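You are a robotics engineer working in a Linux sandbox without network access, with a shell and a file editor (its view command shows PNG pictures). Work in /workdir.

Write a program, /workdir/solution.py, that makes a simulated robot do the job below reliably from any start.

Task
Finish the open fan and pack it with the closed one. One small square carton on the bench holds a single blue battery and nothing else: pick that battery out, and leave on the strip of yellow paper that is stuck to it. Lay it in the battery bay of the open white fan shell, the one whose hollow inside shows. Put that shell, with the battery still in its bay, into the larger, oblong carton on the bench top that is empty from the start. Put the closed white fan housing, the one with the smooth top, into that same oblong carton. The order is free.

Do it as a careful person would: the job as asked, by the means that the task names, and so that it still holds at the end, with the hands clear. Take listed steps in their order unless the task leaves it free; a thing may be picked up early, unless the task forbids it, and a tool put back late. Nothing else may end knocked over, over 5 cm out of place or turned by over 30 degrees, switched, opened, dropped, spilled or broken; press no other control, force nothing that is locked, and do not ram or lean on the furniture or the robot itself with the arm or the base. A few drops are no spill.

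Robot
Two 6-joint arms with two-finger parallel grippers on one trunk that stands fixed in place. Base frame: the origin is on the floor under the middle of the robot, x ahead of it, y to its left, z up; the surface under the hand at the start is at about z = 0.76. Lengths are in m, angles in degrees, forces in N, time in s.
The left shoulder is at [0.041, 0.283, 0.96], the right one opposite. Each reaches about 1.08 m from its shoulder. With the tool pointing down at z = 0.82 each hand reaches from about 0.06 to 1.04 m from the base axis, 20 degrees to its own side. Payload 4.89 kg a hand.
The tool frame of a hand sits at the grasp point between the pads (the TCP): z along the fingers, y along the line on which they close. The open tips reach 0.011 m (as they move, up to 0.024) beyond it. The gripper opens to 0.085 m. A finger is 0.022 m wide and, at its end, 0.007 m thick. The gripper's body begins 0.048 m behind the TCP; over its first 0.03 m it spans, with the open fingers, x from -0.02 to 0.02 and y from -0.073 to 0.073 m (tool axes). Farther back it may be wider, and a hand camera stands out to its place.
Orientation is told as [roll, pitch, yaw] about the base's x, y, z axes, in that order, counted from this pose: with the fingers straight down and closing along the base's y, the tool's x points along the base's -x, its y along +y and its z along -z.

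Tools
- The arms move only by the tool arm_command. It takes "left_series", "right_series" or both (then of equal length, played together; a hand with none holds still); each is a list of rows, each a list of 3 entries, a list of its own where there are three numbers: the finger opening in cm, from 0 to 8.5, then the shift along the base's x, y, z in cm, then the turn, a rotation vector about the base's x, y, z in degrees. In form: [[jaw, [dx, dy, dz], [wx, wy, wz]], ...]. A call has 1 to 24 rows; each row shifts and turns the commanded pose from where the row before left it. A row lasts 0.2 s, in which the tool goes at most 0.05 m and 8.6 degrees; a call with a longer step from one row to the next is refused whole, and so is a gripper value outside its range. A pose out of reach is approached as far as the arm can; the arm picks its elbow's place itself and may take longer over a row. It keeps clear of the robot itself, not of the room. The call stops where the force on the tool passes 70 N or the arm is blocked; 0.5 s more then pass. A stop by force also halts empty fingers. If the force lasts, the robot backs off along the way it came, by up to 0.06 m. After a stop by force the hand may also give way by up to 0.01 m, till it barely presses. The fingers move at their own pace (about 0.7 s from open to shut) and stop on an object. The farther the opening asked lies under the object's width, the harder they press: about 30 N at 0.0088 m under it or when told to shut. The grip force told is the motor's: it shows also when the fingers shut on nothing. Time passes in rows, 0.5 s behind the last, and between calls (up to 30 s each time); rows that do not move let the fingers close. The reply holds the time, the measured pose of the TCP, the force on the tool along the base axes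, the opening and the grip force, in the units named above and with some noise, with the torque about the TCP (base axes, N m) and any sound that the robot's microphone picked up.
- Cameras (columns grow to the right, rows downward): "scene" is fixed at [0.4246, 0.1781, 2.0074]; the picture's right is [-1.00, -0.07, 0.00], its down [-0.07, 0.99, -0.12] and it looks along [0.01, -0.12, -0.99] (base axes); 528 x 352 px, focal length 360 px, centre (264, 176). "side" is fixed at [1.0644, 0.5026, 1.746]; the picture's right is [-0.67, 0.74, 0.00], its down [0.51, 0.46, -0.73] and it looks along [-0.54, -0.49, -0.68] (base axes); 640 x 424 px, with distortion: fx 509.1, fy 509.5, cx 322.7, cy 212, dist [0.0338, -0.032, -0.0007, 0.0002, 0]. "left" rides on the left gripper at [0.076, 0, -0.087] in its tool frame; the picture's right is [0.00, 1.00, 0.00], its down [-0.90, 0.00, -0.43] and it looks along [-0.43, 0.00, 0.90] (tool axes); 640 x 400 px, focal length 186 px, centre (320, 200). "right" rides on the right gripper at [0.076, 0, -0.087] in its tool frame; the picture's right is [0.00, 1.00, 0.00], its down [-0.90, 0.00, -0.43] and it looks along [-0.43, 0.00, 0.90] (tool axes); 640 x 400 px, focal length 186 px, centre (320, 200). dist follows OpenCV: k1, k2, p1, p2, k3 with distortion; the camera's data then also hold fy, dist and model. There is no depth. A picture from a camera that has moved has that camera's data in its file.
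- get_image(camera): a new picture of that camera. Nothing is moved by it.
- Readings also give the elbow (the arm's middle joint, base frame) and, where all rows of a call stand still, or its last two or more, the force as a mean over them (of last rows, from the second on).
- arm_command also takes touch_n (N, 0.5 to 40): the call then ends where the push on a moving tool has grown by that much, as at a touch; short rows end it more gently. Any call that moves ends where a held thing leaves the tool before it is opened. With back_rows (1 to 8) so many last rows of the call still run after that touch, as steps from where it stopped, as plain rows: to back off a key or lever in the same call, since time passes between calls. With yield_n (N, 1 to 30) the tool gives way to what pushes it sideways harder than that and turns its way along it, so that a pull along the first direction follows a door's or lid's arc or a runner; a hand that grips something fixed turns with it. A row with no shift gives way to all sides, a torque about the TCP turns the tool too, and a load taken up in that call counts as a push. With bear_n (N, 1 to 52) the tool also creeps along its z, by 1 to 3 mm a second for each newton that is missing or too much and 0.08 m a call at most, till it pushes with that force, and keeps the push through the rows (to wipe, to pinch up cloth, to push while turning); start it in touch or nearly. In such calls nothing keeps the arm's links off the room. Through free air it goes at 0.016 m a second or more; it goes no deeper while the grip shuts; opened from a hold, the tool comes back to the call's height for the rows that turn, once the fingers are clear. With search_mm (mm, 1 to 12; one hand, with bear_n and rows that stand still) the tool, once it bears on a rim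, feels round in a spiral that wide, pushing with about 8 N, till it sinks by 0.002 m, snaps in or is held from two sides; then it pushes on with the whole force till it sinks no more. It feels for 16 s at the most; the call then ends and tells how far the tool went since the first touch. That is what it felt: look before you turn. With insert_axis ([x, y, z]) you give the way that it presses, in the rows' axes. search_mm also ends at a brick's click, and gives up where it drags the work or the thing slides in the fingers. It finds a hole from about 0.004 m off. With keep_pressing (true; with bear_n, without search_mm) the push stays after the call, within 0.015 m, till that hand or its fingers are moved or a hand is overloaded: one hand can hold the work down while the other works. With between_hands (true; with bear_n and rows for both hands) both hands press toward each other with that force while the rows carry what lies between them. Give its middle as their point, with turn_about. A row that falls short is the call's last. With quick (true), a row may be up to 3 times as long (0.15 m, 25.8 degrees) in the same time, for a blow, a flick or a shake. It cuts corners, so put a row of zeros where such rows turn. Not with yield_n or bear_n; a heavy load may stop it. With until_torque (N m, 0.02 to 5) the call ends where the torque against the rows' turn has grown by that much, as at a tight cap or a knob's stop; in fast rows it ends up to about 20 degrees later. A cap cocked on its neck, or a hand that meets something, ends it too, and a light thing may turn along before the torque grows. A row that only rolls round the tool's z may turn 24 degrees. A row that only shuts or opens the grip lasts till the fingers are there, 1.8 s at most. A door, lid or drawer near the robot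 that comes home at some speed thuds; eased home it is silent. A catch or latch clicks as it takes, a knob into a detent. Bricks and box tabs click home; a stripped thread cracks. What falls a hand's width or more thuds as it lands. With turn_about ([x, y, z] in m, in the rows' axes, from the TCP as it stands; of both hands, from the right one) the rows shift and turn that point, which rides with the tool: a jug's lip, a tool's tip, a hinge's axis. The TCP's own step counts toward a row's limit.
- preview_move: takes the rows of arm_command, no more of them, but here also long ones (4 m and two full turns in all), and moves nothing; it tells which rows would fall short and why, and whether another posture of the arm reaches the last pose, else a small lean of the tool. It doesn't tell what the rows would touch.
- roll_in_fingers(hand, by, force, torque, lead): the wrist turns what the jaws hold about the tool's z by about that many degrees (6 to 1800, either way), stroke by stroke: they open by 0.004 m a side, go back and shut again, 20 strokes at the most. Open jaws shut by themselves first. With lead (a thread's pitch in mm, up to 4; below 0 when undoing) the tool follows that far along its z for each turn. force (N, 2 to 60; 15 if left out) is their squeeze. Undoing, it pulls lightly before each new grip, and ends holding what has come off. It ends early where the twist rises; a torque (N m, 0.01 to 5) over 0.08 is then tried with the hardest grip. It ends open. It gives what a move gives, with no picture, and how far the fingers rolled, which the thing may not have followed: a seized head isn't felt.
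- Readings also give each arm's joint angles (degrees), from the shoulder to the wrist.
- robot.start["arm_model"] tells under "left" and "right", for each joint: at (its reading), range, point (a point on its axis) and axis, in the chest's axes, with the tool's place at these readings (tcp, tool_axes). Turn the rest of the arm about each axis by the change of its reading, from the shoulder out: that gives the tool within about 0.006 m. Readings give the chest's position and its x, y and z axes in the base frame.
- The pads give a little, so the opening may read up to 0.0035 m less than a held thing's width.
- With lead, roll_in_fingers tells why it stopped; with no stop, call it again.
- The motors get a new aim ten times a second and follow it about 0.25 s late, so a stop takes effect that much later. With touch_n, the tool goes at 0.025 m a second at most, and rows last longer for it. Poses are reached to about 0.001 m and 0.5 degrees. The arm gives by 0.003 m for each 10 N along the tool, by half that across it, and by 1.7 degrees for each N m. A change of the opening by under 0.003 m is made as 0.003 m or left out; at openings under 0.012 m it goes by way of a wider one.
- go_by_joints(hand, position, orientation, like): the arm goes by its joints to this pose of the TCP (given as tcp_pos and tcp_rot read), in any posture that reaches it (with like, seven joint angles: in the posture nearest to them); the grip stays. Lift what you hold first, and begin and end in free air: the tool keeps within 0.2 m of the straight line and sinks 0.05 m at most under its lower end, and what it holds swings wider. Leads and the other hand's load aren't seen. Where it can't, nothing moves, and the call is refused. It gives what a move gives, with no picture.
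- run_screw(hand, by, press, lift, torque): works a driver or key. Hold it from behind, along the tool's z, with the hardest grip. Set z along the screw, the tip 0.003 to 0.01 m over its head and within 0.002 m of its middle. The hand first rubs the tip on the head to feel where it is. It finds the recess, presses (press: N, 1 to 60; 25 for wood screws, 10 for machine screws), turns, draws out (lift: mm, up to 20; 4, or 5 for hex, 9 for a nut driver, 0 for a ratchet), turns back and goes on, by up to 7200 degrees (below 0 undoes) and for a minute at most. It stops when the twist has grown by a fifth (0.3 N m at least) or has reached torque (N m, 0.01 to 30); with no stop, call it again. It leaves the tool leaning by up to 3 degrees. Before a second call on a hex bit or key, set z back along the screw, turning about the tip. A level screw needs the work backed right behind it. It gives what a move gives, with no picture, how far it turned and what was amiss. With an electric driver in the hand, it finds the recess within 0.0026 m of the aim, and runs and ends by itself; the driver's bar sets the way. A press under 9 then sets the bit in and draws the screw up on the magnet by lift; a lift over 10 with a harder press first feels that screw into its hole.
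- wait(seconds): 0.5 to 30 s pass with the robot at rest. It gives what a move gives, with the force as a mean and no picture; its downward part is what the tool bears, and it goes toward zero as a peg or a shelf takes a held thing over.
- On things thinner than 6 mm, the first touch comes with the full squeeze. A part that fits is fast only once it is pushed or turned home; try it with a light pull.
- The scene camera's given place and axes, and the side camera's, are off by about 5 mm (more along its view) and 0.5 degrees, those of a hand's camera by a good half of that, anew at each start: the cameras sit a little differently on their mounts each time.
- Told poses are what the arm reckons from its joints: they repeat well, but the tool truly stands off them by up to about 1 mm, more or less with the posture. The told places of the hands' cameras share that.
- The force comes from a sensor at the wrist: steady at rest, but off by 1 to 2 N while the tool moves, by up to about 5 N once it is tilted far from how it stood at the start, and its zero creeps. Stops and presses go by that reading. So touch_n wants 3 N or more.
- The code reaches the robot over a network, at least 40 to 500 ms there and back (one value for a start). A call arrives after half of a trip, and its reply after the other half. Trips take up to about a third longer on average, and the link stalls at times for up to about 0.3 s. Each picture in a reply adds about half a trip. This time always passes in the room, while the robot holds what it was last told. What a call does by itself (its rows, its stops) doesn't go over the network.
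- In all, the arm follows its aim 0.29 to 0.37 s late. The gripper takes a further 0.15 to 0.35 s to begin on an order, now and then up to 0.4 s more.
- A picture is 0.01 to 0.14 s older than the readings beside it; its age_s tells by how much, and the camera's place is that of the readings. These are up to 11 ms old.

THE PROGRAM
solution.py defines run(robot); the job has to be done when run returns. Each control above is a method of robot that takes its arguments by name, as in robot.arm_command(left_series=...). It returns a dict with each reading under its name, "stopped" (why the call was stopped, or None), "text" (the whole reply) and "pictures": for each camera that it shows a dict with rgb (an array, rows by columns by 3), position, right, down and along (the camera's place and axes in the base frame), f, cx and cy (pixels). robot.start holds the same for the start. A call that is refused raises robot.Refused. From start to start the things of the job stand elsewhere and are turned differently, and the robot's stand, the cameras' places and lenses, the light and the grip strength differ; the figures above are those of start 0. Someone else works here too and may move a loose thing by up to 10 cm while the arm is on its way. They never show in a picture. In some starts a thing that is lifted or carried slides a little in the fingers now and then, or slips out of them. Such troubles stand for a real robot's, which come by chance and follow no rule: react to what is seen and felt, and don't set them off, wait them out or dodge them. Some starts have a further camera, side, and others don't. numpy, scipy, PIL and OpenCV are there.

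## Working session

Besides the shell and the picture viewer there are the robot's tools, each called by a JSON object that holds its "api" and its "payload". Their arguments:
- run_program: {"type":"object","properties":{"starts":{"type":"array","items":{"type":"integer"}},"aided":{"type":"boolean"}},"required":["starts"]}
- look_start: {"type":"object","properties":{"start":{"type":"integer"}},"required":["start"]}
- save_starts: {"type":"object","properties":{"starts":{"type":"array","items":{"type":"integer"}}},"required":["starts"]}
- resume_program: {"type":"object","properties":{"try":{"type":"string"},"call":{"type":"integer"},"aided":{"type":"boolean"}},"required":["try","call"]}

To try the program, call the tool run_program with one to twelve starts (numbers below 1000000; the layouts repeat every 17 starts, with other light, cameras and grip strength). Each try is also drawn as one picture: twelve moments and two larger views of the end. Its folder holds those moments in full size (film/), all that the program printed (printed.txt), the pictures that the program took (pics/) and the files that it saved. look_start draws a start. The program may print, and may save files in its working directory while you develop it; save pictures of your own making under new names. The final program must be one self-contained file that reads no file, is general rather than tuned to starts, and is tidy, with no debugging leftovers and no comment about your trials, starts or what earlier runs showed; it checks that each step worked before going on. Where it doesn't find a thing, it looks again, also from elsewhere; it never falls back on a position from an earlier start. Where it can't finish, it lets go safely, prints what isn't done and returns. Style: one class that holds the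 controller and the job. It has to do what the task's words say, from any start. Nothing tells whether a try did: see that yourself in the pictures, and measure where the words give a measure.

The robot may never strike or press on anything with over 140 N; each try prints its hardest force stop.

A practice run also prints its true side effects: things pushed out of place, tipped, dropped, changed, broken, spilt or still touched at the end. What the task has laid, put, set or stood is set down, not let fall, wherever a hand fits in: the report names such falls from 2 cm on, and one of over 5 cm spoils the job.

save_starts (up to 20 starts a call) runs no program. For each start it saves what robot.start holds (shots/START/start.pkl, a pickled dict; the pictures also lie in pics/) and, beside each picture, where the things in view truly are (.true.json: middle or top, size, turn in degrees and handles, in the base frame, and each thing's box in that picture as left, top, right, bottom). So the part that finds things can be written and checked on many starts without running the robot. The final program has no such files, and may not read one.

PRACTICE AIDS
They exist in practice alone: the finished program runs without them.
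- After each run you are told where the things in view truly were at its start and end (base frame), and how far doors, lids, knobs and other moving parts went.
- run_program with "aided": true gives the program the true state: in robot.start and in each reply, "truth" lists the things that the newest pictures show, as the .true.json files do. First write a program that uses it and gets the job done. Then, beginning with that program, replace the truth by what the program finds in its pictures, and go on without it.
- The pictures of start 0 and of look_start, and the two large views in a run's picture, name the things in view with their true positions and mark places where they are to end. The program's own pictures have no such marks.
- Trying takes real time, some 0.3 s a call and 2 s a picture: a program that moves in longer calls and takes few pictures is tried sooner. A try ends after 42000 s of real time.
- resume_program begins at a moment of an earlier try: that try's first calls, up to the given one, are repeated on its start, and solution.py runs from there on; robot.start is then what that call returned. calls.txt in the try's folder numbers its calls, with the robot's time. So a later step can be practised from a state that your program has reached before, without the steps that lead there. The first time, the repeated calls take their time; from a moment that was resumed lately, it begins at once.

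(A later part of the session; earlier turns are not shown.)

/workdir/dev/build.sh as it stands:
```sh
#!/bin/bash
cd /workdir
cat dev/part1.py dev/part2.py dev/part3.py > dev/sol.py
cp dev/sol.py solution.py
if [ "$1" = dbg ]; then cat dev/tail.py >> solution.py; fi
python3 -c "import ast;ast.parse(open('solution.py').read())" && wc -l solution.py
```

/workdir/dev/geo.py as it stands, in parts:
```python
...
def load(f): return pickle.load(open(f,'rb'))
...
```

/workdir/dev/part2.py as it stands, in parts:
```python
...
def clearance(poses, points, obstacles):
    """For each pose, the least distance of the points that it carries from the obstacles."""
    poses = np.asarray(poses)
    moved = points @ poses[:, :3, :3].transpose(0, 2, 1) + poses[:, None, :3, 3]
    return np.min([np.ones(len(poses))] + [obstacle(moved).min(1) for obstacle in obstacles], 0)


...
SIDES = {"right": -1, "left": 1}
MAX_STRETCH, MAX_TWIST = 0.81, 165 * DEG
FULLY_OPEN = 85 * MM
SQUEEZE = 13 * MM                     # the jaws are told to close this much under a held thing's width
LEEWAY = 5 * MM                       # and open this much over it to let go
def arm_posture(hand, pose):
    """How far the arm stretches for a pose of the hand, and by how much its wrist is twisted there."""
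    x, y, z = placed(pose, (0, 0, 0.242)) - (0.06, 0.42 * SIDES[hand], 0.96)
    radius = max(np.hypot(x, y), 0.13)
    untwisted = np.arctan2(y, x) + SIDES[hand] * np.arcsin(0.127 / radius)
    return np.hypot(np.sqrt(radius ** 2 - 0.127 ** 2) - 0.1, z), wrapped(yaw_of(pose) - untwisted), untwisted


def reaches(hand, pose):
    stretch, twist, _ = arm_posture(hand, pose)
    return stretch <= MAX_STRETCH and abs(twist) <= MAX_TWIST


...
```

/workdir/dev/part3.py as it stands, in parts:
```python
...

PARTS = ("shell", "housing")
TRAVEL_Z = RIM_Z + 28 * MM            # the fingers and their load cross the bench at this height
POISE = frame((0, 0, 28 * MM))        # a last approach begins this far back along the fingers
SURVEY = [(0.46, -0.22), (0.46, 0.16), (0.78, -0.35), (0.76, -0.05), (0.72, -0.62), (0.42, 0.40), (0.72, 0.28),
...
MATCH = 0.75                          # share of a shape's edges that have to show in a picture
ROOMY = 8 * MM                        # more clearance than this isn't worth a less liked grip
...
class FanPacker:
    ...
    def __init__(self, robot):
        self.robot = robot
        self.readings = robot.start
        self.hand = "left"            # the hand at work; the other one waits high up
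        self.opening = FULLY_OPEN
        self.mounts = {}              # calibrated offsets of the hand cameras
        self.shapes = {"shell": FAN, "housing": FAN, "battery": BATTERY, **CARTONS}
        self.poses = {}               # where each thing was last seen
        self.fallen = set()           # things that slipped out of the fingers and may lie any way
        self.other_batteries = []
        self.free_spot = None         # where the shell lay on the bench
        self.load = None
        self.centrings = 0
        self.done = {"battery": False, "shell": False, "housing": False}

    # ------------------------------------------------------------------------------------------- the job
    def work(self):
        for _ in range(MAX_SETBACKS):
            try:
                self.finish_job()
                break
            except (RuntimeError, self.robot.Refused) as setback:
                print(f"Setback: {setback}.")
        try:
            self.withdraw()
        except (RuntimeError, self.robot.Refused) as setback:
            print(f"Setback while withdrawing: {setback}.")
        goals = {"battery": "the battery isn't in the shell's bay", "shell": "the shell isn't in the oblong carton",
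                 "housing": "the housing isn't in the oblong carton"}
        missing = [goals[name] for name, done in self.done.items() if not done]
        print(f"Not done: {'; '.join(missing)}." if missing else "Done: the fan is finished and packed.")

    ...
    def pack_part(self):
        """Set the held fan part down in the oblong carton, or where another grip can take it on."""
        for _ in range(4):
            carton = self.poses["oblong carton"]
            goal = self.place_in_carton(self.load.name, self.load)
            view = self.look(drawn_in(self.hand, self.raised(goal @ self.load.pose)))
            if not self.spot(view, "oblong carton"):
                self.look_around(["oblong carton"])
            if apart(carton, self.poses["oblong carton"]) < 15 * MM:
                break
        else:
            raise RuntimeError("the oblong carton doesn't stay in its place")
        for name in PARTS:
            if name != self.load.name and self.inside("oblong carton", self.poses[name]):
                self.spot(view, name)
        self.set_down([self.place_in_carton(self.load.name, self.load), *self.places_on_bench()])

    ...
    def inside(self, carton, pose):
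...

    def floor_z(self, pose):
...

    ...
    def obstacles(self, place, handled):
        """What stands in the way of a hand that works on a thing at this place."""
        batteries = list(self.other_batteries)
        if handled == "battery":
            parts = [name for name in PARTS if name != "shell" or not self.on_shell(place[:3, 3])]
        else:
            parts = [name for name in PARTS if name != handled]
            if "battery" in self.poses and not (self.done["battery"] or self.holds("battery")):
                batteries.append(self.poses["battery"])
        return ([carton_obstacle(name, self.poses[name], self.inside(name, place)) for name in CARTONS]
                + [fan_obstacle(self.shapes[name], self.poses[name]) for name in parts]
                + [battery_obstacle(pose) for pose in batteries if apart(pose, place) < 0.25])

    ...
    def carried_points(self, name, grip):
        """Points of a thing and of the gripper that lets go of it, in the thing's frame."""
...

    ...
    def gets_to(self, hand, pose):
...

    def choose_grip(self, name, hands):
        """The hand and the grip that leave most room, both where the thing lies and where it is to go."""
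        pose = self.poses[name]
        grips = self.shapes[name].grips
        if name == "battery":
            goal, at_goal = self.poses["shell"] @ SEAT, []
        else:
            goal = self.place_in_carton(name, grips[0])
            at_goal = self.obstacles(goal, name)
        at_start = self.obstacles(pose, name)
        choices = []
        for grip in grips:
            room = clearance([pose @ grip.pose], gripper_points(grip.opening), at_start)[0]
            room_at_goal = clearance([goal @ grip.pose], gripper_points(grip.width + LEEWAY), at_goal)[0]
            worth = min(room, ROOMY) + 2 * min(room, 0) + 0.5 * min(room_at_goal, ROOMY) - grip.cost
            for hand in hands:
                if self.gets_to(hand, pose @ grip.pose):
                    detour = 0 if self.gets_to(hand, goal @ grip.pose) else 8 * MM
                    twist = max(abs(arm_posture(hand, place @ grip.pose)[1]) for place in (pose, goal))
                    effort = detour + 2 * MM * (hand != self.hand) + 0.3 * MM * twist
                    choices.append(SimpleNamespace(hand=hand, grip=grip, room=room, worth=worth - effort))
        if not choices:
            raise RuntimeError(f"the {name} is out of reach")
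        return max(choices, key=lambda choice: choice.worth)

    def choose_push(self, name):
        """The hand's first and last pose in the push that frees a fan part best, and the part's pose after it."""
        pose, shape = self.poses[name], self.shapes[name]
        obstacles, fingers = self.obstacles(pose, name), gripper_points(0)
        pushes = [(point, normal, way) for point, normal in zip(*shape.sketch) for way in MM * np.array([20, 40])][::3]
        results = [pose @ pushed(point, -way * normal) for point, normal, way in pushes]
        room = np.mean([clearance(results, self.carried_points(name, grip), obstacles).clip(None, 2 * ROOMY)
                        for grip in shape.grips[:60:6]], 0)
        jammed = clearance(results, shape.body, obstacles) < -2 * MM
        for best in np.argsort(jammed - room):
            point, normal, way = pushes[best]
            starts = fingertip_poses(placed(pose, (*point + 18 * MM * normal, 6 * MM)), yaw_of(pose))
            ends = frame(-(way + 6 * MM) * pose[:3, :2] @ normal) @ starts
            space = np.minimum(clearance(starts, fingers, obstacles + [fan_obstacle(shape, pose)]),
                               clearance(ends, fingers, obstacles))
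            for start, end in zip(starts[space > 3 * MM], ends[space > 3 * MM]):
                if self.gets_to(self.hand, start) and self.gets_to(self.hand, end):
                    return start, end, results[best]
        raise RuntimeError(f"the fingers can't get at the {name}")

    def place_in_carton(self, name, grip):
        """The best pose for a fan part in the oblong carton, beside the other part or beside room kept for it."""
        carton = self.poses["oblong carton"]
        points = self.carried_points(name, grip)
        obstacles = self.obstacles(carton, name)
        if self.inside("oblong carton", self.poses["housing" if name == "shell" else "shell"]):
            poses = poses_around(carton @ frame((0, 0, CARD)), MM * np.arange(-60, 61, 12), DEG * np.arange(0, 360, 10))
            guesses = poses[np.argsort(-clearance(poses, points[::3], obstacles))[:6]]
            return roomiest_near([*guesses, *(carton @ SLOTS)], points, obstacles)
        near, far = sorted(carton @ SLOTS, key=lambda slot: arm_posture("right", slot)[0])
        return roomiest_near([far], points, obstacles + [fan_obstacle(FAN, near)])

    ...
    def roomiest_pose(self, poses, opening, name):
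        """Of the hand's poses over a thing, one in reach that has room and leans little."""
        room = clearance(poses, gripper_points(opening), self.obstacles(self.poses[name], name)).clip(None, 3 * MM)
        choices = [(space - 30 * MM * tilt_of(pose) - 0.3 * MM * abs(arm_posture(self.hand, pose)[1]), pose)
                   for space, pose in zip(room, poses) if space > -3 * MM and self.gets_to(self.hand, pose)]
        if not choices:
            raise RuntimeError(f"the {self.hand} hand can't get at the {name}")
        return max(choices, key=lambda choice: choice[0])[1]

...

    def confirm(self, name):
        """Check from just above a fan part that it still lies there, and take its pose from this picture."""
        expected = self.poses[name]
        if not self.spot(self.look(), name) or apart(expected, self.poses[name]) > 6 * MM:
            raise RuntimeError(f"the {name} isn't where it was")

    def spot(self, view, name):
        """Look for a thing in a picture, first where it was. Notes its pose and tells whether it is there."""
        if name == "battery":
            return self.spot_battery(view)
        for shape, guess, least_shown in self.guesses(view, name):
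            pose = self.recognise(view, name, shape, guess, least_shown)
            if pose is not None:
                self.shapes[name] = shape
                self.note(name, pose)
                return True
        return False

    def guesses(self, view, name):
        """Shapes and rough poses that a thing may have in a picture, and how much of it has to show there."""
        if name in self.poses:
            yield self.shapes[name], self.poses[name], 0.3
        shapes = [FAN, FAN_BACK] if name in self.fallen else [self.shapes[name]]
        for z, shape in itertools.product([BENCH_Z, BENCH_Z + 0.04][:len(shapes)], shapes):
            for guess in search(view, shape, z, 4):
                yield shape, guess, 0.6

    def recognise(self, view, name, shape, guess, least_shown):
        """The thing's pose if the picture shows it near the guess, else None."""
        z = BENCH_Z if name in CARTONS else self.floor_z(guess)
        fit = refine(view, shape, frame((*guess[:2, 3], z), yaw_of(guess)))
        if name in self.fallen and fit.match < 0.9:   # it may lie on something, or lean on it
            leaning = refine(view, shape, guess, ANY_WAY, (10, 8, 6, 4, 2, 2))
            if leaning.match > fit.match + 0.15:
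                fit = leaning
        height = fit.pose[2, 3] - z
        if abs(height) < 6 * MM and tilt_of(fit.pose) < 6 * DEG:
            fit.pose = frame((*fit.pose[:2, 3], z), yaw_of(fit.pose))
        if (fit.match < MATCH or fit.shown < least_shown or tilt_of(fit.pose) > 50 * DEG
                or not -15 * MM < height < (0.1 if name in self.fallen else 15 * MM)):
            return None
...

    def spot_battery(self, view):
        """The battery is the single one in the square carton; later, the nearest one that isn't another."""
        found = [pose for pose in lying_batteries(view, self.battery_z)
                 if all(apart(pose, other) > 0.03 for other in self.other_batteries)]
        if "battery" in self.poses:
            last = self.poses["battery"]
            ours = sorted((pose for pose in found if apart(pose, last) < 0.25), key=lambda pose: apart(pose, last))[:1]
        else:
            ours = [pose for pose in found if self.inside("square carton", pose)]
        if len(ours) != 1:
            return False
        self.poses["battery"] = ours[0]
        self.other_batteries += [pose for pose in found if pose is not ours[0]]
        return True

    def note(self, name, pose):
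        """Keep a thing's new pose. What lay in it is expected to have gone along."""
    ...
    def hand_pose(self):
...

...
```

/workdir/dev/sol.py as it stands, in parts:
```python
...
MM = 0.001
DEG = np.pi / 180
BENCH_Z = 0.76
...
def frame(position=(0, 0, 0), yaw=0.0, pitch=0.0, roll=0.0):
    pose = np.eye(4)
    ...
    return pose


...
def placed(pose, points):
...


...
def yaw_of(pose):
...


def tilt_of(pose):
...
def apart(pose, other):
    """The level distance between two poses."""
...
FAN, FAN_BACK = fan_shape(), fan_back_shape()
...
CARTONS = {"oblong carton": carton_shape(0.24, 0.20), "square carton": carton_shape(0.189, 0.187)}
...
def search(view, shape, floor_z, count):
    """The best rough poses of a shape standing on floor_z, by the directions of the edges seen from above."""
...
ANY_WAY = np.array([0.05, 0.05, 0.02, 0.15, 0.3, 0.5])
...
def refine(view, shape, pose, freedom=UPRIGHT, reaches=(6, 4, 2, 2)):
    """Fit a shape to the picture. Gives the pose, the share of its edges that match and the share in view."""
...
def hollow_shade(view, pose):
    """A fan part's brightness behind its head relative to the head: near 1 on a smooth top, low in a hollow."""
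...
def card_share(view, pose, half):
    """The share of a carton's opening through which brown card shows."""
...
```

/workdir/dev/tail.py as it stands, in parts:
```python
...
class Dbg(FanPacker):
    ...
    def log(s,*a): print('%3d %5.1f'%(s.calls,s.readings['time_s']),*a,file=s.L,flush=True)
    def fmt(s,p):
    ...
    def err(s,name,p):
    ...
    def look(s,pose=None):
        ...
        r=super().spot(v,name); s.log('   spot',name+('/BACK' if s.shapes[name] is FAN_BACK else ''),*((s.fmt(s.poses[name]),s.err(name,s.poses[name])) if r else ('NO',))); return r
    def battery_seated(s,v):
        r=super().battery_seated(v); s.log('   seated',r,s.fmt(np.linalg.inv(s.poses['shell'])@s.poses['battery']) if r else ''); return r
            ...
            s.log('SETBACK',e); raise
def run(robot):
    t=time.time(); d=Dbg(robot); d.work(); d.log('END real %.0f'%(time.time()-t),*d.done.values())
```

```bash
cd /workdir/dev; python3 - <<'E'
s=open('part2.py').read()
def rep(s,a,b):
    assert s.count(a)==1,(a,s.count(a)); return s.replace(a,b)
s=rep(s,'''MAX_STRETCH, MAX_TWIST = 0.81, 165 * DEG
''','''MAX_STRETCH, MAX_TWIST = 0.81, 165 * DEG
WRIST = frame((0, 0, 0.242))          # the wrist's centre in the hand's frame
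''')
s=rep(s,'x, y, z = placed(pose, (0, 0, 0.242)) - (0.06','x, y, z = (pose @ WRIST)[:3, 3] - (0.06')
s=rep(s,'''    return stretch <= MAX_STRETCH and abs(twist) <= MAX_TWIST
''','''    other_shoulder = frame((0.06, -0.3 * SIDES[hand], 0.96))
    return stretch <= MAX_STRETCH and abs(twist) <= MAX_TWIST and apart(pose @ WRIST, other_shoulder) > 0.24
''')
open('part2.py','w').write(s)

s=open('part3.py').read()
s=rep(s,'''        self.centrings = 0
''','''        self.centrings = 0
        self.mishaps = []             # which hand stood where when a step failed
''')
s=rep(s,'''                print(f"Setback: {setback}.")
''','''                print(f"Setback: {setback}.")
                self.mishaps.append((self.hand, self.hand_pose()))
''')
s=rep(s,'''    def choose_grip(self, name, hands):''','''    def failures_at(self, hand, pose):
        """How often a step has failed with this hand in about this pose, so that another one is tried next."""
        return sum(hand == used and apart(pose, then) < 20 * MM and pose[:3, 0] @ then[:3, 0] > 0.9
                   for used, then in self.mishaps)

    def choose_grip(self, name, hands):''')
s=rep(s,'''                    effort = detour + 2 * MM * (hand != self.hand) + 0.3 * MM * twist
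''','''                    effort = detour + MM * (2 * (hand != self.hand) + 0.3 * twist
                                            + 2 * self.failures_at(hand, pose @ grip.pose))
''')
s=rep(s,'''        room = np.mean([clearance(results, self.carried_points(name, grip), obstacles).clip(None, 2 * ROOMY)
                        for grip in shape.grips[:60:6]], 0)
''','''        liked_grips = shape.grips[:60:6]
        room = np.mean([clearance(results, self.carried_points(name, grip), obstacles).clip(None, 2 * ROOMY)
                        for grip in liked_grips], 0)
''')
s=rep(s,'''                if self.gets_to(self.hand, start) and self.gets_to(self.hand, end):
''','''                if all(self.gets_to(self.hand, at) and not self.failures_at(self.hand, at) for at in (start, end)):
''')
s=rep(s,'''        choices = [(space - 30 * MM * tilt_of(pose) - 0.3 * MM * abs(arm_posture(self.hand, pose)[1]), pose)
                   for space, pose in zip(room, poses) if space > -3 * MM and self.gets_to(self.hand, pose)]
''','''        choices = [(space / MM - 30 * tilt_of(pose) - 0.3 * abs(arm_posture(self.hand, pose)[1])
                    - 2 * self.failures_at(self.hand, pose), pose)
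                   for space, pose in zip(room, poses) if space > -3 * MM and self.gets_to(self.hand, pose)]
''')
a=s.index('    def confirm(self, name):'); b=s.index('    def spot_battery(self, view):')
s=s[:a]+'''    def confirm(self, name):
        """Check from just above a fan part that it still lies there, and take its pose from this picture."""
        expected = self.poses[name]
        fit = self.fit(self.look(), name, self.shapes[name], expected, 0.3)
        if not fit or apart(expected, fit.pose) > 6 * MM:
            raise RuntimeError(f"the {name} isn't where it was")
        self.note(name, fit.pose)

    def spot(self, view, name):
        """Look for a thing in a picture, first where it was. Notes its pose and tells whether it is there."""
        if name == "battery":
            return self.spot_battery(view)
        for shape, guess, least_shown in self.guesses(view, name):
            fit = self.fit(view, name, shape, guess, least_shown)
            if fit and self.recognises(view, name, shape, fit):
                self.shapes[name] = shape
                self.note(name, fit.pose)
                return True
        return False

    def guesses(self, view, name):
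        """Shapes and rough poses that a thing may have in a picture, and how much of it has to show there."""
        if name in self.poses:
            yield self.shapes[name], self.poses[name], 0.3
        shapes = [FAN, FAN_BACK] if name in self.fallen else [self.shapes[name]]
        for z, shape in itertools.product([BENCH_Z, BENCH_Z + 0.04][:len(shapes)], shapes):
            for guess in search(view, shape, z, 4):
                yield shape, guess, 0.6

    def fit(self, view, name, shape, guess, least_shown):
        """The fit of a thing's shape to the picture near a guess, or None if that shape doesn't show there."""
        z = BENCH_Z if name in CARTONS else self.floor_z(guess)
        fit = refine(view, shape, frame((*guess[:2, 3], z), yaw_of(guess)))
        if name in self.fallen and fit.match < 0.9:   # it may lie on something, or lean on it
            leaning = refine(view, shape, guess, ANY_WAY, (10, 8, 6, 4, 2, 2))
            if leaning.match > fit.match + 0.15:
                fit = leaning
        height = fit.pose[2, 3] - z
        if abs(height) < 6 * MM and tilt_of(fit.pose) < 6 * DEG:
            fit.pose = frame((*fit.pose[:2, 3], z), yaw_of(fit.pose))
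        if (fit.match < MATCH or fit.shown < least_shown or tilt_of(fit.pose) > 50 * DEG
                or not -15 * MM < height < (0.1 if name in self.fallen else 15 * MM)):
            return None
        return fit

    def recognises(self, view, name, shape, fit):
        """Whether what has this shape is that thing: a carton is brown inside, the shell hollow, the housing not."""
        if name in CARTONS:
            return card_share(view, fit.pose, shape.half) > (0.3 if name in self.poses else 0.8)
        if shape is FAN_BACK:
            return fit.match > 0.85 and apart(fit.pose, self.poses[OTHER_PART[name]]) > 0.03
        shade = hollow_shade(view, fit.pose)
        return not (shade > 0.8 if name == "shell" else shade < 0.8)

'''+s[b:]
s=rep(s,'''PARTS = ("shell", "housing")
''','''PARTS = ("shell", "housing")
OTHER_PART = {"shell": "housing", "housing": "shell"}
''')
s=rep(s,'''self.poses["housing" if name == "shell" else "shell"]):''','''self.poses[OTHER_PART[name]]):''')
s=rep(s,'''        for name in PARTS:
            if name != self.load.name and self.inside("oblong carton", self.poses[name]):
                self.spot(view, name)
''','''        if self.inside("oblong carton", self.poses[OTHER_PART[self.load.name]]):
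            self.spot(view, OTHER_PART[self.load.name])
''')
s=rep(s,'''            parts = [name for name in PARTS if name != handled]
''','''            parts = [OTHER_PART[handled]]
''')
open('part3.py','w').write(s)
s=open('tail.py').read()
s=rep(s,"    def battery_seated(s,v):","""    def confirm(s,name):
        super().confirm(name); s.log('   confirmed',name,s.fmt(s.poses[name]),s.err(name,s.poses[name]))
    def battery_seated(s,v):""")
s=rep(s,"def run(robot):\n    t=time.time(); d=Dbg","MAX_SETBACKS=8\ndef run(robot):\n    t=time.time(); d=Dbg")
open('tail.py','w').write(s)
E
grep -n "nan" part*.py | grep -v _v0; ./build.sh dbg; cat fault3.py >> ../solution.py
```

```text
part1.py:314:    return np.median(behind) / max(np.median(head), 1) if len(behind) and len(head) else np.nan
1307 solution.py
```

{"api": "run_program", "payload": {"starts": [103,104], "aided": true}}

```text
start 103: the program ran to its end; ended at 297 s after 140 calls; force stops 0; side effects: none; picture: runs/023_start103/film.png
truly, at the start (base frame, m): taped coiled-lead battery middle [0.401, -0.24, 0.774], turned 0.0 degrees; battery bay top [0.42, -0.01, 0.762], turned 0.0 degrees; fan shell middle [0.427, -0.016, 0.773], turned 0.0 degrees; torn carton middle [0.486, 0.206, 0.797], turned -173.0 degrees; closed fan housing middle [0.688, -0.148, 0.772], turned 57.0 degrees; small carton middle [0.385, -0.205, 0.798], turned -88.0 degrees; battery lead middle [0.589, -0.269, 0.763]; battery middle [0.585, -0.12, 0.769], turned -96.0 degrees; fan wheel middle [0.497, -0.01, 0.772], turned to 0.0 degrees (shut 0.0, open 360.0); release sheet middle [0.44, -0.503, 0.76], its own corners [[0.392, -0.4, 0.76], [0.351, -0.575, 0.761], [0.488, -0.606, 0.762], [0.528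, -0.431, 0.76]], 100% lying open; battery middle [0.491, -0.543, 0.769], turned -5.0 degrees
truly, at the end (base frame, m): taped coiled-lead battery middle [0.47, 0.241, 0.776], turned 37.0 degrees; battery bay top [0.47, 0.243, 0.766], turned 37.0 degrees; fan shell middle [0.479, 0.243, 0.777], turned 37.0 degrees; torn carton middle [0.486, 0.206, 0.797], turned -173.0 degrees; closed fan housing middle [0.493, 0.172, 0.777], turned -143.0 degrees
truly, parts that move: fan wheel turns from 0 (shut) to 360 (open) degrees: 0 at the start, 0 to 0 on the way, 0 at the end; fan wheel turns from 0 (shut) to 360 (open) degrees: 0 at the start, -0.1 to 0 on the way, -0.1 at the end; fan wheel turns from 0 (shut) to 360 (open) degrees: -0 at the start, -0 to -0 on the way, -0 at the end; fan wheel turns from 0 (shut) to 360 (open) degrees: -0.1 at the start, -0.1 to -0.1 on the way, -0.1 at the end; fan wheel turns from 0 (shut) to 360 (open) degrees: -0.2 at the start, -0.2 to -0.2 on the way, -0.2 at the end; fan wheel turns from 0 (shut) to 360 (open) degrees: -0.2 at the start, -0.2 to -0.2 on the way, -0.2 at the end; fan wheel turns from 0 (shut) to 360 (open) degrees: -0.2 at the start, -0.2 to -0.2 on the way, -0.2 at the end; fan wheel turns from 0 (shut) to 360 (open) degrees: -0.2 at the start, -0.2 to -0.2 on the way, -0.2 at the end
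Setback: the hand was held up on its way down.
Done: the fan is finished and packed.

start 104: the program ran to its end; ended at 326 s after 132 calls; force stops 0; side effects: none; picture: runs/023_start104/film.png
truly, at the start (base frame, m): taped coiled-lead battery middle [0.402, -0.24, 0.774], turned 0.0 degrees; battery bay top [0.421, -0.01, 0.762], turned 0.0 degrees; fan shell middle [0.428, -0.016, 0.773], turned 0.0 degrees; torn carton middle [0.425, 0.295, 0.797], turned 142.0 degrees; closed fan housing middle [0.695, -0.521, 0.772], turned -116.0 degrees; battery lead middle [0.589, -0.269, 0.763]; small carton middle [0.385, -0.205, 0.798], turned -88.0 degrees; fan wheel middle [0.497, -0.01, 0.772], turned to 0.0 degrees (shut 0.0, open 360.0); battery middle [0.585, -0.12, 0.769], turned -96.0 degrees; release sheet middle [0.44, -0.503, 0.76], its own corners [[0.392, -0.4, 0.76], [0.352, -0.575, 0.761], [0.488, -0.606, 0.762], [0.528, -0.431, 0.76]], 100% lying open; battery middle [0.491, -0.543, 0.769], turned -5.0 degrees; battery lead middle [0.584, -0.537, 0.762]; battery middle [0.494, -0.572, 0.769], turned 6.0 degrees
truly, at the end (base frame, m): taped coiled-lead battery middle [0.437, 0.332, 0.776], turned -9.0 degrees; battery bay top [0.439, 0.333, 0.766], turned -8.0 degrees; fan shell middle [0.445, 0.326, 0.777], turned -8.0 degrees; torn carton middle [0.425, 0.295, 0.797], turned 142.0 degrees; closed fan housing middle [0.403, 0.264, 0.777], turned 172.0 degrees
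truly, parts that move: fan wheel turns from 0 (shut) to 360 (open) degrees: 0 at the start, 0 to 0.2 on the way, -0 at the end; fan wheel turns from 0 (shut) to 360 (open) degrees: 0 at the start, 0 to 0 on the way, 0 at the end; fan wheel turns from 0 (shut) to 360 (open) degrees: 0 at the start, 0 to 0 on the way, 0 at the end; fan wheel turns from 0 (shut) to 360 (open) degrees: -0 at the start, -0 to -0 on the way, -0 at the end; fan wheel turns from 0 (shut) to 360 (open) degrees: 0.2 at the start, 0.2 to 0.2 on the way, 0.2 at the end; fan wheel turns from 0 (shut) to 360 (open) degrees: -0 at the start, -0 to -0 on the way, -0 at the end; fan wheel turns from 0 (shut) to 360 (open) degrees: -0 at the start, -0 to -0 on the way, -0 at the end; fan wheel turns from 0 (shut) to 360 (open) degrees: -0 at the start, -0 to -0 on the way, -0 at the end
Done: the fan is finished and packed.
```

```bash
cd /workdir; for d in $(ls -d runs/*_start10[34] | sort | tail -2); do echo == $d; sed -n '/DROP/,$p' $d/log.txt | grep -v -E "spot oblong|LOOK|spot shell|seated|JAW" | cut -c1-200 | sed -n 4,22p; done
```

```text
== runs/023_start103
 75 152.2    spot housing [506.1 23.7 760.0 | 0.0 0.0 6.5] ERR(-0.3 1.0 0.0 -0.5) tilt 0
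 87 178.1    spot housing [505.1 46.7 760.0 | 0.0 0.0 8.4] ERR(-0.0 1.1 0.0 -0.6) tilt 0
 89 180.0    spot housing [504.8 46.5 760.0 | 0.0 0.0 8.4] ERR(-0.3 1.0 0.0 -0.6) tilt 0
 89 180.0 GRIP housing right [-20.0 -2.6 30.0 | -7.0 0.0 180.0] open 66 w 46.4 room -10.0
 89 180.0 PUSH [616.2 86.6 789.9 | 0.0 -10.0 128.4] -> [582.8 55.0 789.9 | 0.0 -10.0 128.4] part [504.8 46.5 760.0 | 0.0 0.0 8.4] -> [471.4 33.1 760.0 | 0.0 0.0 -0.1]
101 210.6    spot housing [473.5 28.5 760.0 | 0.0 0.0 0.5] ERR(-0.5 -0.1 0.0 -0.5) tilt 0
101 210.6 GRIP housing right [10.0 -2.5 29.0 | -7.0 0.0 180.0] open 61 w 51.9 room 0.4
105 224.6    confirmed housing [473.6 29.0 760.0 | 0.0 0.0 0.3] ERR(-0.4 0.4 0.0 -0.7) tilt 0
106 226.6 STOP stopped in row 3 (right hand): TOUCH [483.6 25.9 797.4 | -6.9 0.1 -179.5] [0.2, -0.3, -0.4] 0.0612 0.0
106 226.6 SETBACK the hand was held up on its way down
115 242.3    spot housing [473.7 28.4 760.0 | 0.0 0.0 0.5] ERR(-0.3 -0.1 0.0 -0.5) tilt 0
115 242.3 GRIP housing right [30.0 -2.5 28.5 | -7.0 0.0 180.0] open 63 w 54.5 room 1.9
119 256.4    confirmed housing [473.8 29.2 760.0 | 0.0 0.0 0.2] ERR(-0.2 0.6 0.0 -0.8) tilt 0
120 258.4 HOLD housing [30.0 -2.5 28.5 | -7.0 0.0 180.0] [30.4, 33.2, 0.0, 105.0, 141.7, 83.7, -149.6] others [[586.0, -119.0]]
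125 270.0 PLACE [-36.0 -12.0 4.0 | 0.0 0.0 120.0] room 9.9 reach True goal [477.8 155.8 791.1 | -7.0 1.8 36.1]
128 278.4 STOP stopped in row 8 (right hand): TOUCH [478.6 156.2 793.4 | -6.7 1.8 36.4] [0.4, -0.7, 1.3] 0.0548 29.9
137 288.8    spot housing [501.2 173.0 764.0 | 0.0 0.0 -143.4] ERR(-0.2 -1.6 0.0 -0.4) tilt 0
140 297.1 END real 472 True True True
== runs/023_start104
 73 162.9    spot housing [312.9 147.4 760.0 | 0.0 0.0 -38.1] ERR(1.5 -0.5 0.0 -0.1) tilt 0
 86 197.2    spot housing [327.1 163.4 760.0 | 0.0 0.0 -35.8] ERR(1.1 -0.8 0.0 -0.8) tilt 0
 89 207.2    spot housing [326.9 163.0 760.0 | 0.0 0.0 -35.7] ERR(1.2 -1.1 0.0 -0.7) tilt 0
 89 207.2 GRIP housing right [-20.0 -2.6 30.0 | -7.0 0.0 180.0] open 55 w 46.4 room -8.8
 89 207.2 PUSH [434.8 114.3 789.9 | 0.0 -10.0 84.3] -> [388.8 114.9 789.9 | 0.0 -10.0 84.3] part [326.9 163.0 760.0 | 0.0 0.0 -35.7] -> [293.6 176.8 760.0 | 0.0 0.0 -44.2]
102 244.1    spot housing NO
105 254.7    spot housing [369.5 78.4 760.0 | 0.0 0.0 -27.7] ERR(0.5 -2.9 0.0 -0.7) tilt 0
107 259.3    spot housing [371.5 79.9 760.0 | 0.0 0.0 -27.8] ERR(1.6 -0.6 0.0 -0.8) tilt 0
107 259.3 GRIP housing right [10.0 0.0 26.7 | 0.0 0.0 180.0] open 72 w 51.9 room 10.8
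111 274.2    confirmed housing [371.2 80.1 760.0 | 0.0 0.0 -27.8] ERR(1.1 -0.7 0.0 -0.8) tilt 0
112 276.9 HOLD housing [10.0 0.0 26.7 | 0.0 0.0 180.0] [44.1, 30.9, 0.0, 108.2, 139.2, 90.2, -108.0] others [[586.0, -123.0]]
117 290.5 PLACE [-38.5 -10.9 4.0 | 0.0 0.0 120.0] room 11.0 reach True goal [398.4 259.1 788.2 | 0.0 1.0 -8.2]
120 300.6 STOP stopped in row 7 (right hand): TOUCH [398.3 259.3 791.9 | 0.1 1.0 -8.1] [-0.2, 0.2, -0.2] 0.0507 38.6
129 315.8    spot housing [410.3 256.5 764.0 | 0.0 0.0 171.8] ERR(-1.4 0.7 0.0 -0.2) tilt 0
132 325.4 END real 499 True True True
```

```bash
cd /workdir/dev; python3 - <<'E'
s=open('part3.py').read()
s=s.replace('''        return not (shade > 0.8 if name == "shell" else shade < 0.8)
''','''        return shade is None or (shade < 0.8) == (name == "shell")
''')
open('part3.py','w').write(s)
s=open('part1.py').read()
s=s.replace('''if len(behind) and len(head) else np.nan''','''if len(behind) and len(head) else None''')
open('part1.py','w').write(s)
E
cat fault.py; ./build.sh dbg; cat fault.py >> ../solution.py; echo "DROPS={'shell':1}; BACK=(0.02,0.22)" >> ../solution.py; for i in 1 2 3; do cp part$i.py part${i}_v023.py; done
```

```text
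# ---- dev fault injection
class Fault(Dbg):
    def __init__(s,robot):
        super().__init__(robot); s.rng=np.random.default_rng(int(robot.start['pictures']['scene']['rgb'].sum())%2**31); s.drops=dict(DROPS)
    def travel(s,goal):
        n=s.load.name if s.load else None
        if n and s.drops.get(n) and apart(s.hand_pose(),goal)>0.15:
            s.drops[n]-=1; s.rise(); a=s.hand_pose(); d=apart(a,goal); f=max(0.1,1-s.rng.uniform(*BACK)/d)
            p=goal.copy(); p[:3,3]=a[:3,3]+f*(goal[:3,3]-a[:3,3]); p=p@frame(yaw=(1-f)*wrapped(yaw_of(a)-yaw_of(goal)))
            s.move(drawn_in(s.hand,p),pace=35*MM); s.log('DROP',n,'%.0f mm before'%(1000*d*(1-f)),s.fmt(s.load_pose())); s.set_opening(s.load.width+12*MM)
        super().travel(goal)
def run(robot):
    t=time.time(); d=Fault(robot); d.work(); d.log('END real %.0f'%(time.time()-t),*d.done.values())
1307 solution.py
```

{"api": "run_program", "payload": {"starts": [20,22,24,28,103,104], "aided": true}}

```text
start 20: the program ran to its end; ended at 325 s after 150 calls; force stops 0; side effects: none; picture: runs/024_start20/film.png
truly, at the start (base frame, m): taped coiled-lead battery middle [0.401, -0.24, 0.774], turned 0.0 degrees; battery bay top [0.42, -0.01, 0.762], turned 0.0 degrees; fan shell middle [0.427, -0.016, 0.773], turned 0.0 degrees; torn carton middle [0.451, 0.159, 0.797], turned -97.0 degrees; closed fan housing middle [0.684, -0.137, 0.772], turned -133.0 degrees; battery lead middle [0.589, -0.269, 0.763]; fan wheel middle [0.641, -0.192, 0.772], turned to -0.0 degrees (shut 0.0, open 360.0); battery middle [0.585, -0.12, 0.769], turned -96.0 degrees; small carton middle [0.385, -0.205, 0.798], turned -88.0 degrees; fan wheel middle [0.497, -0.01, 0.772], turned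 to 0.0 degrees (shut 0.0, open 360.0); release sheet middle [0.44, -0.503, 0.76], its own corners [[0.392, -0.4, 0.76], [0.351, -0.575, 0.761], [0.488, -0.606, 0.762], [0.528, -0.431, 0.76]], 100% lying open; battery lead middle [0.584, -0.537, 0.762]; battery middle [0.491, -0.543, 0.769], turned -5.0 degrees; battery middle [0.494, -0.572, 0.769], turned 6.0 degrees
truly, at the end (base frame, m): taped coiled-lead battery middle [0.491, 0.164, 0.776], turned -65.0 degrees; battery bay top [0.492, 0.16, 0.766], turned -67.0 degrees; fan shell middle [0.489, 0.152, 0.777], turned -67.0 degrees; torn carton middle [0.451, 0.16, 0.797], turned -97.0 degrees; closed fan housing middle [0.414, 0.163, 0.777], turned 113.0 degrees
truly, parts that move: fan wheel turns from 0 (shut) to 360 (open) degrees: -0 at the start, -0 to -0 on the way, -0 at the end; fan wheel turns from 0 (shut) to 360 (open) degrees: 0 at the start, 0 to 0 on the way, -0 at the end; fan wheel turns from 0 (shut) to 360 (open) degrees: 0 at the start, -6.8 to 0 on the way, -5.3 at the end; fan wheel turns from 0 (shut) to 360 (open) degrees: -0.2 at the start, -0.2 to -0.2 on the way, -0.2 at the end; fan wheel turns from 0 (shut) to 360 (open) degrees: -0.2 at the start, -0.2 to -0.2 on the way, -0.2 at the end; fan wheel turns from 0 (shut) to 360 (open) degrees: 0 at the start, 0 to 0 on the way, 0 at the end; fan wheel turns from 0 (shut) to 360 (open) degrees: -6.8 at the start, -6.8 to -6.8 on the way, -6.8 at the end; fan wheel turns from 0 (shut) to 360 (open) degrees: -6.8 at the start, -6.8 to -6.8 on the way, -6.8 at the end
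Setback: the shell slipped out of the fingers.
Done: the fan is finished and packed.

start 22: the program ran to its end; ended at 1286 s after 361 calls; force stops 0; side effects: none; picture: runs/024_start22/film.png
truly, at the start (base frame, m): taped coiled-lead battery middle [0.451, -0.29, 0.774], turned 0.0 degrees; battery bay top [0.47, -0.06, 0.762], turned 0.0 degrees; fan shell middle [0.477, -0.066, 0.773], turned 0.0 degrees; torn carton middle [0.423, 0.126, 0.797], turned -109.0 degrees; closed fan housing middle [0.855, -0.554, 0.772], turned -4.0 degrees; release sheet middle [0.49, -0.553, 0.76], its own corners [[0.442, -0.45, 0.76], [0.401, -0.625, 0.761], [0.538, -0.656, 0.762], [0.578, -0.481, 0.76]], 100% lying open; small carton middle [0.435, -0.255, 0.798], turned -88.0 degrees; battery middle [0.541, -0.593, 0.769], turned -5.0 degrees; battery middle [0.544, -0.622, 0.769], turned 6.0 degrees; fan wheel middle [0.547, -0.06, 0.772], turned to 0.0 degrees (shut 0.0, open 360.0); battery lead middle [0.639, -0.319, 0.763]; battery lead middle [0.634, -0.587, 0.762]; release sheet middle [0.443, -0.712, 0.76], its own corners [[0.408, -0.597, 0.76], [0.349, -0.788, 0.76], [0.478, -0.827, 0.76], [0.537, -0.636, 0.76]], 100% lying open; battery lead middle [0.595, -0.683, 0.762]; battery middle [0.635, -0.17, 0.769], turned -96.0 degrees
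truly, at the end (base frame, m): taped coiled-lead battery middle [0.411, -0.145, 0.769], turned -10.0 degrees; battery bay top [0.459, -0.001, 0.787], turned -20.0 degrees; fan shell middle [0.462, -0.015, 0.787], turned -20.0 degrees; torn carton middle [0.423, 0.126, 0.797], turned -108.0 degrees; closed fan housing middle [0.855, -0.554, 0.772], turned -4.0 degrees
truly, parts that move: fan wheel turns from 0 (shut) to 360 (open) degrees: 0 at the start, -10.6 to 0.4 on the way, -10.6 at the end
Setback: the shell slipped out of the fingers.
Setback: the shell can't be made out from close by.
Setback: the shell can't be made out from close by.
Setback: the shell can't be made out from close by.
Setback: the shell can't be made out from close by.
Setback: nowhere to be seen: the shell.
Setback: the shell can't be made out from close by.
Setback: nowhere to be seen: the shell.
Not done: the shell isn't in the oblong carton; the housing isn't in the oblong carton.

start 24: the program ran to its end; ended at 312 s after 150 calls; force stops 0; side effects: none; picture: runs/024_start24/film.png
truly, at the start (base frame, m): taped coiled-lead battery middle [0.401, -0.29, 0.774], turned 0.0 degrees; battery bay top [0.42, -0.06, 0.762], turned 0.0 degrees; fan shell middle [0.427, -0.066, 0.773], turned 0.0 degrees; torn carton middle [0.346, 0.169, 0.797], turned -17.0 degrees; closed fan housing middle [0.804, -0.647, 0.772], turned -44.0 degrees; battery middle [0.491, -0.593, 0.769], turned -5.0 degrees; battery middle [0.494, -0.622, 0.769], turned 6.0 degrees; battery lead middle [0.584, -0.587, 0.762]; release sheet middle [0.44, -0.553, 0.76], its own corners [[0.392, -0.45, 0.76], [0.351, -0.625, 0.761], [0.488, -0.656, 0.762], [0.528, -0.481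, 0.76]], 100% lying open; fan wheel middle [0.497, -0.06, 0.772], turned to 0.0 degrees (shut 0.0, open 360.0); battery lead middle [0.545, -0.683, 0.762]; release sheet middle [0.393, -0.712, 0.76], its own corners [[0.358, -0.597, 0.76], [0.299, -0.788, 0.76], [0.428, -0.827, 0.76], [0.487, -0.636, 0.76]], 100% lying open; battery middle [0.585, -0.17, 0.769], turned -96.0 degrees; battery lead middle [0.589, -0.319, 0.763]; coiled-lead battery middle [0.52, -0.882, 0.803], turned -3.0 degrees; coiled-lead battery middle [0.45, -0.879, 0.799], turned 179.0 degrees
truly, at the end (base frame, m): taped coiled-lead battery middle [0.345, 0.211, 0.776], turned 13.0 degrees; battery bay top [0.347, 0.208, 0.766], turned 13.0 degrees; fan shell middle [0.355, 0.205, 0.777], turned 13.0 degrees; torn carton middle [0.346, 0.169, 0.797], turned -17.0 degrees; closed fan housing middle [0.338, 0.132, 0.777], turned -167.0 degrees
truly, parts that move: fan wheel turns from 0 (shut) to 360 (open) degrees: 0 at the start, -16 to 0.4 on the way, -0.7 at the end; fan wheel turns from 0 (shut) to 360 (open) degrees: -1.5 at the start, -1.5 to -1.5 on the way, -1.5 at the end; fan wheel turns from 0 (shut) to 360 (open) degrees: -14.6 at the start, -14.6 to -14.6 on the way, -14.6 at the end; fan wheel turns from 0 (shut) to 360 (open) degrees: -1.5 at the start, -1.5 to -1.5 on the way, -1.5 at the end; fan wheel turns from 0 (shut) to 360 (open) degrees: -1.5 at the start, -1.5 to -1.5 on the way, -1.5 at the end; fan wheel turns from 0 (shut) to 360 (open) degrees: -1.5 at the start, -1.5 to -1.5 on the way, -1.5 at the end; fan wheel turns from 0 (shut) to 360 (open) degrees: -1.5 at the start, -1.5 to -1.5 on the way, -1.5 at the end
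Setback: the shell slipped out of the fingers.
Done: the fan is finished and packed.

start 28: the program ran to its end; ended at 334 s after 171 calls; force stops 0; side effects: none; picture: runs/024_start28/film.png
truly, at the start (base frame, m): taped coiled-lead battery middle [0.401, -0.29, 0.774], turned 0.0 degrees; battery bay top [0.42, -0.06, 0.762], turned 0.0 degrees; fan shell middle [0.427, -0.066, 0.773], turned 0.0 degrees; torn carton middle [0.355, 0.202, 0.797], turned 44.0 degrees; closed fan housing middle [0.806, -0.461, 0.771], turned 110.0 degrees; battery lead middle [0.584, -0.587, 0.762]; battery middle [0.491, -0.593, 0.769], turned -5.0 degrees; battery lead middle [0.589, -0.319, 0.763]; battery middle [0.494, -0.622, 0.769], turned 6.0 degrees; release sheet middle [0.44, -0.553, 0.76], its own corners [[0.392, -0.45, 0.76], [0.351, -0.625, 0.761], [0.488, -0.656, 0.762], [0.528, -0.481, 0.76]], 100% lying open; fan wheel middle [0.777, -0.397, 0.77], turned to -0.0 degrees (shut 0.0, open 360.0); battery lead middle [0.545, -0.683, 0.762]; fan wheel middle [0.497, -0.06, 0.772], turned to 0.0 degrees (shut 0.0, open 360.0); small carton middle [0.385, -0.255, 0.798], turned -88.0 degrees; battery middle [0.585, -0.17, 0.769], turned -96.0 degrees; release sheet middle [0.393, -0.712, 0.76], its own corners [[0.358, -0.597, 0.76], [0.299, -0.788, 0.76], [0.428, -0.827, 0.76], [0.487, -0.636, 0.76]], 100% lying open
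truly, at the end (base frame, m): taped coiled-lead battery middle [0.32, 0.224, 0.776], turned 72.0 degrees; battery bay top [0.321, 0.225, 0.766], turned 74.0 degrees; fan shell middle [0.328, 0.23, 0.777], turned 74.0 degrees; torn carton middle [0.355, 0.202, 0.797], turned 44.0 degrees; closed fan housing middle [0.384, 0.178, 0.777], turned -106.0 degrees
truly, parts that move: fan wheel turns from 0 (shut) to 360 (open) degrees: -0 at the start, -0 to -0 on the way, -0 at the end; fan wheel turns from 0 (shut) to 360 (open) degrees: 0 at the start, 0 to 0 on the way, 0 at the end; fan wheel turns from 0 (shut) to 360 (open) degrees: -0 at the start, -2.2 to 6.9 on the way, 0.1 at the end; fan wheel turns from 0 (shut) to 360 (open) degrees: 0.1 at the start, 0.1 to 0.1 on the way, 0.1 at the end; fan wheel turns from 0 (shut) to 360 (open) degrees: 6.3 at the start, 6.3 to 6.3 on the way, 6.3 at the end; fan wheel turns from 0 (shut) to 360 (open) degrees: 1 at the start, 1 to 1 on the way, 1 at the end; fan wheel turns from 0 (shut) to 360 (open) degrees: 1.8 at the start, 1.8 to 1.8 on the way, 1.8 at the end; fan wheel turns from 0 (shut) to 360 (open) degrees: 1.8 at the start, 1.8 to 1.8 on the way, 1.8 at the end
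Setback: the shell slipped out of the fingers.
Setback: the housing slipped out of the fingers.
Setback: the housing slipped out of the fingers.
Done: the fan is finished and packed.

start 103: the program ran to its end; ended at 193 s after 102 calls; force stops 0; side effects: none; picture: runs/024_start103/film.png
truly, at the start (base frame, m): taped coiled-lead battery middle [0.401, -0.24, 0.774], turned 0.0 degrees; battery bay top [0.42, -0.01, 0.762], turned 0.0 degrees; fan shell middle [0.427, -0.016, 0.773], turned 0.0 degrees; torn carton middle [0.486, 0.206, 0.797], turned -173.0 degrees; closed fan housing middle [0.688, -0.148, 0.772], turned 57.0 degrees; small carton middle [0.385, -0.205, 0.798], turned -88.0 degrees; battery lead middle [0.589, -0.269, 0.763]; battery middle [0.585, -0.12, 0.769], turned -96.0 degrees; fan wheel middle [0.497, -0.01, 0.772], turned to 0.0 degrees (shut 0.0, open 360.0); release sheet middle [0.44, -0.503, 0.76], its own corners [[0.392, -0.4, 0.76], [0.351, -0.575, 0.761], [0.488, -0.606, 0.762], [0.528, -0.431, 0.76]], 100% lying open; battery middle [0.491, -0.543, 0.769], turned -5.0 degrees
truly, at the end (base frame, m): taped coiled-lead battery middle [0.467, 0.239, 0.776], turned 37.0 degrees; battery bay top [0.47, 0.241, 0.766], turned 36.0 degrees; fan shell middle [0.479, 0.241, 0.777], turned 36.0 degrees; torn carton middle [0.486, 0.206, 0.797], turned -173.0 degrees; closed fan housing middle [0.492, 0.168, 0.777], turned -144.0 degrees
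truly, parts that move: fan wheel turns from 0 (shut) to 360 (open) degrees: 0 at the start, 0 to 0 on the way, -0 at the end; fan wheel turns from 0 (shut) to 360 (open) degrees: 0 at the start, 0 to 0 on the way, 0 at the end; fan wheel turns from 0 (shut) to 360 (open) degrees: -0 at the start, -0 to -0 on the way, -0 at the end; fan wheel turns from 0 (shut) to 360 (open) degrees: 0 at the start, 0 to 0 on the way, 0 at the end; fan wheel turns from 0 (shut) to 360 (open) degrees: -0 at the start, -0 to -0 on the way, -0 at the end; fan wheel turns from 0 (shut) to 360 (open) degrees: -0.8 at the start, -0.8 to -0.8 on the way, -0.8 at the end; fan wheel turns from 0 (shut) to 360 (open) degrees: -0.3 at the start, -0.3 to -0.1 on the way, -0.1 at the end; fan wheel turns from 0 (shut) to 360 (open) degrees: -0.1 at the start, -0.1 to -0.1 on the way, -0.1 at the end
Setback: the shell slipped out of the fingers.
Done: the fan is finished and packed.

start 104: the program ran to its end; ended at 277 s after 120 calls; force stops 0; side effects: none; picture: runs/024_start104/film.png
truly, at the start (base frame, m): taped coiled-lead battery middle [0.402, -0.24, 0.774], turned 0.0 degrees; battery bay top [0.421, -0.01, 0.762], turned 0.0 degrees; fan shell middle [0.428, -0.016, 0.773], turned 0.0 degrees; torn carton middle [0.425, 0.295, 0.797], turned 142.0 degrees; closed fan housing middle [0.695, -0.521, 0.772], turned -116.0 degrees; battery lead middle [0.589, -0.269, 0.763]; small carton middle [0.385, -0.205, 0.798], turned -88.0 degrees; fan wheel middle [0.497, -0.01, 0.772], turned to 0.0 degrees (shut 0.0, open 360.0); battery middle [0.585, -0.12, 0.769], turned -96.0 degrees; release sheet middle [0.44, -0.503, 0.76], its own corners [[0.392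, -0.4, 0.76], [0.352, -0.575, 0.761], [0.488, -0.606, 0.762], [0.528, -0.431, 0.76]], 100% lying open; battery middle [0.491, -0.543, 0.769], turned -5.0 degrees; battery lead middle [0.584, -0.537, 0.762]; battery middle [0.494, -0.572, 0.769], turned 6.0 degrees
truly, at the end (base frame, m): taped coiled-lead battery middle [0.407, 0.375, 0.773], turned 22.0 degrees; battery bay top [0.425, -0.016, 0.762], turned 180.0 degrees; fan shell middle [0.418, -0.011, 0.773], turned 180.0 degrees; torn carton middle [0.425, 0.295, 0.797], turned 142.0 degrees; closed fan housing middle [0.695, -0.521, 0.772], turned -116.0 degrees
truly, parts that move: fan wheel turns from 0 (shut) to 360 (open) degrees: 0 at the start, -10.1 to 0 on the way, -7.3 at the end; fan wheel turns from 0 (shut) to 360 (open) degrees: 0 at the start, 0 to 0 on the way, 0 at the end; fan wheel turns from 0 (shut) to 360 (open) degrees: 0 at the start, 0 to 0 on the way, 0 at the end
Setback: the shell slipped out of the fingers.
Setback: there is no room for the fingers round the battery.
Setback: there is no room for the fingers round the battery.
Setback: there is no room for the fingers round the battery.
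Setback: there is no room for the fingers round the battery.
Setback: there is no room for the fingers round the battery.
Setback: there is no room for the fingers round the battery.
Setback: there is no room for the fingers round the battery.
Not done: the battery isn't in the shell's bay; the shell isn't in the oblong carton; the housing isn't in the oblong carton.
```

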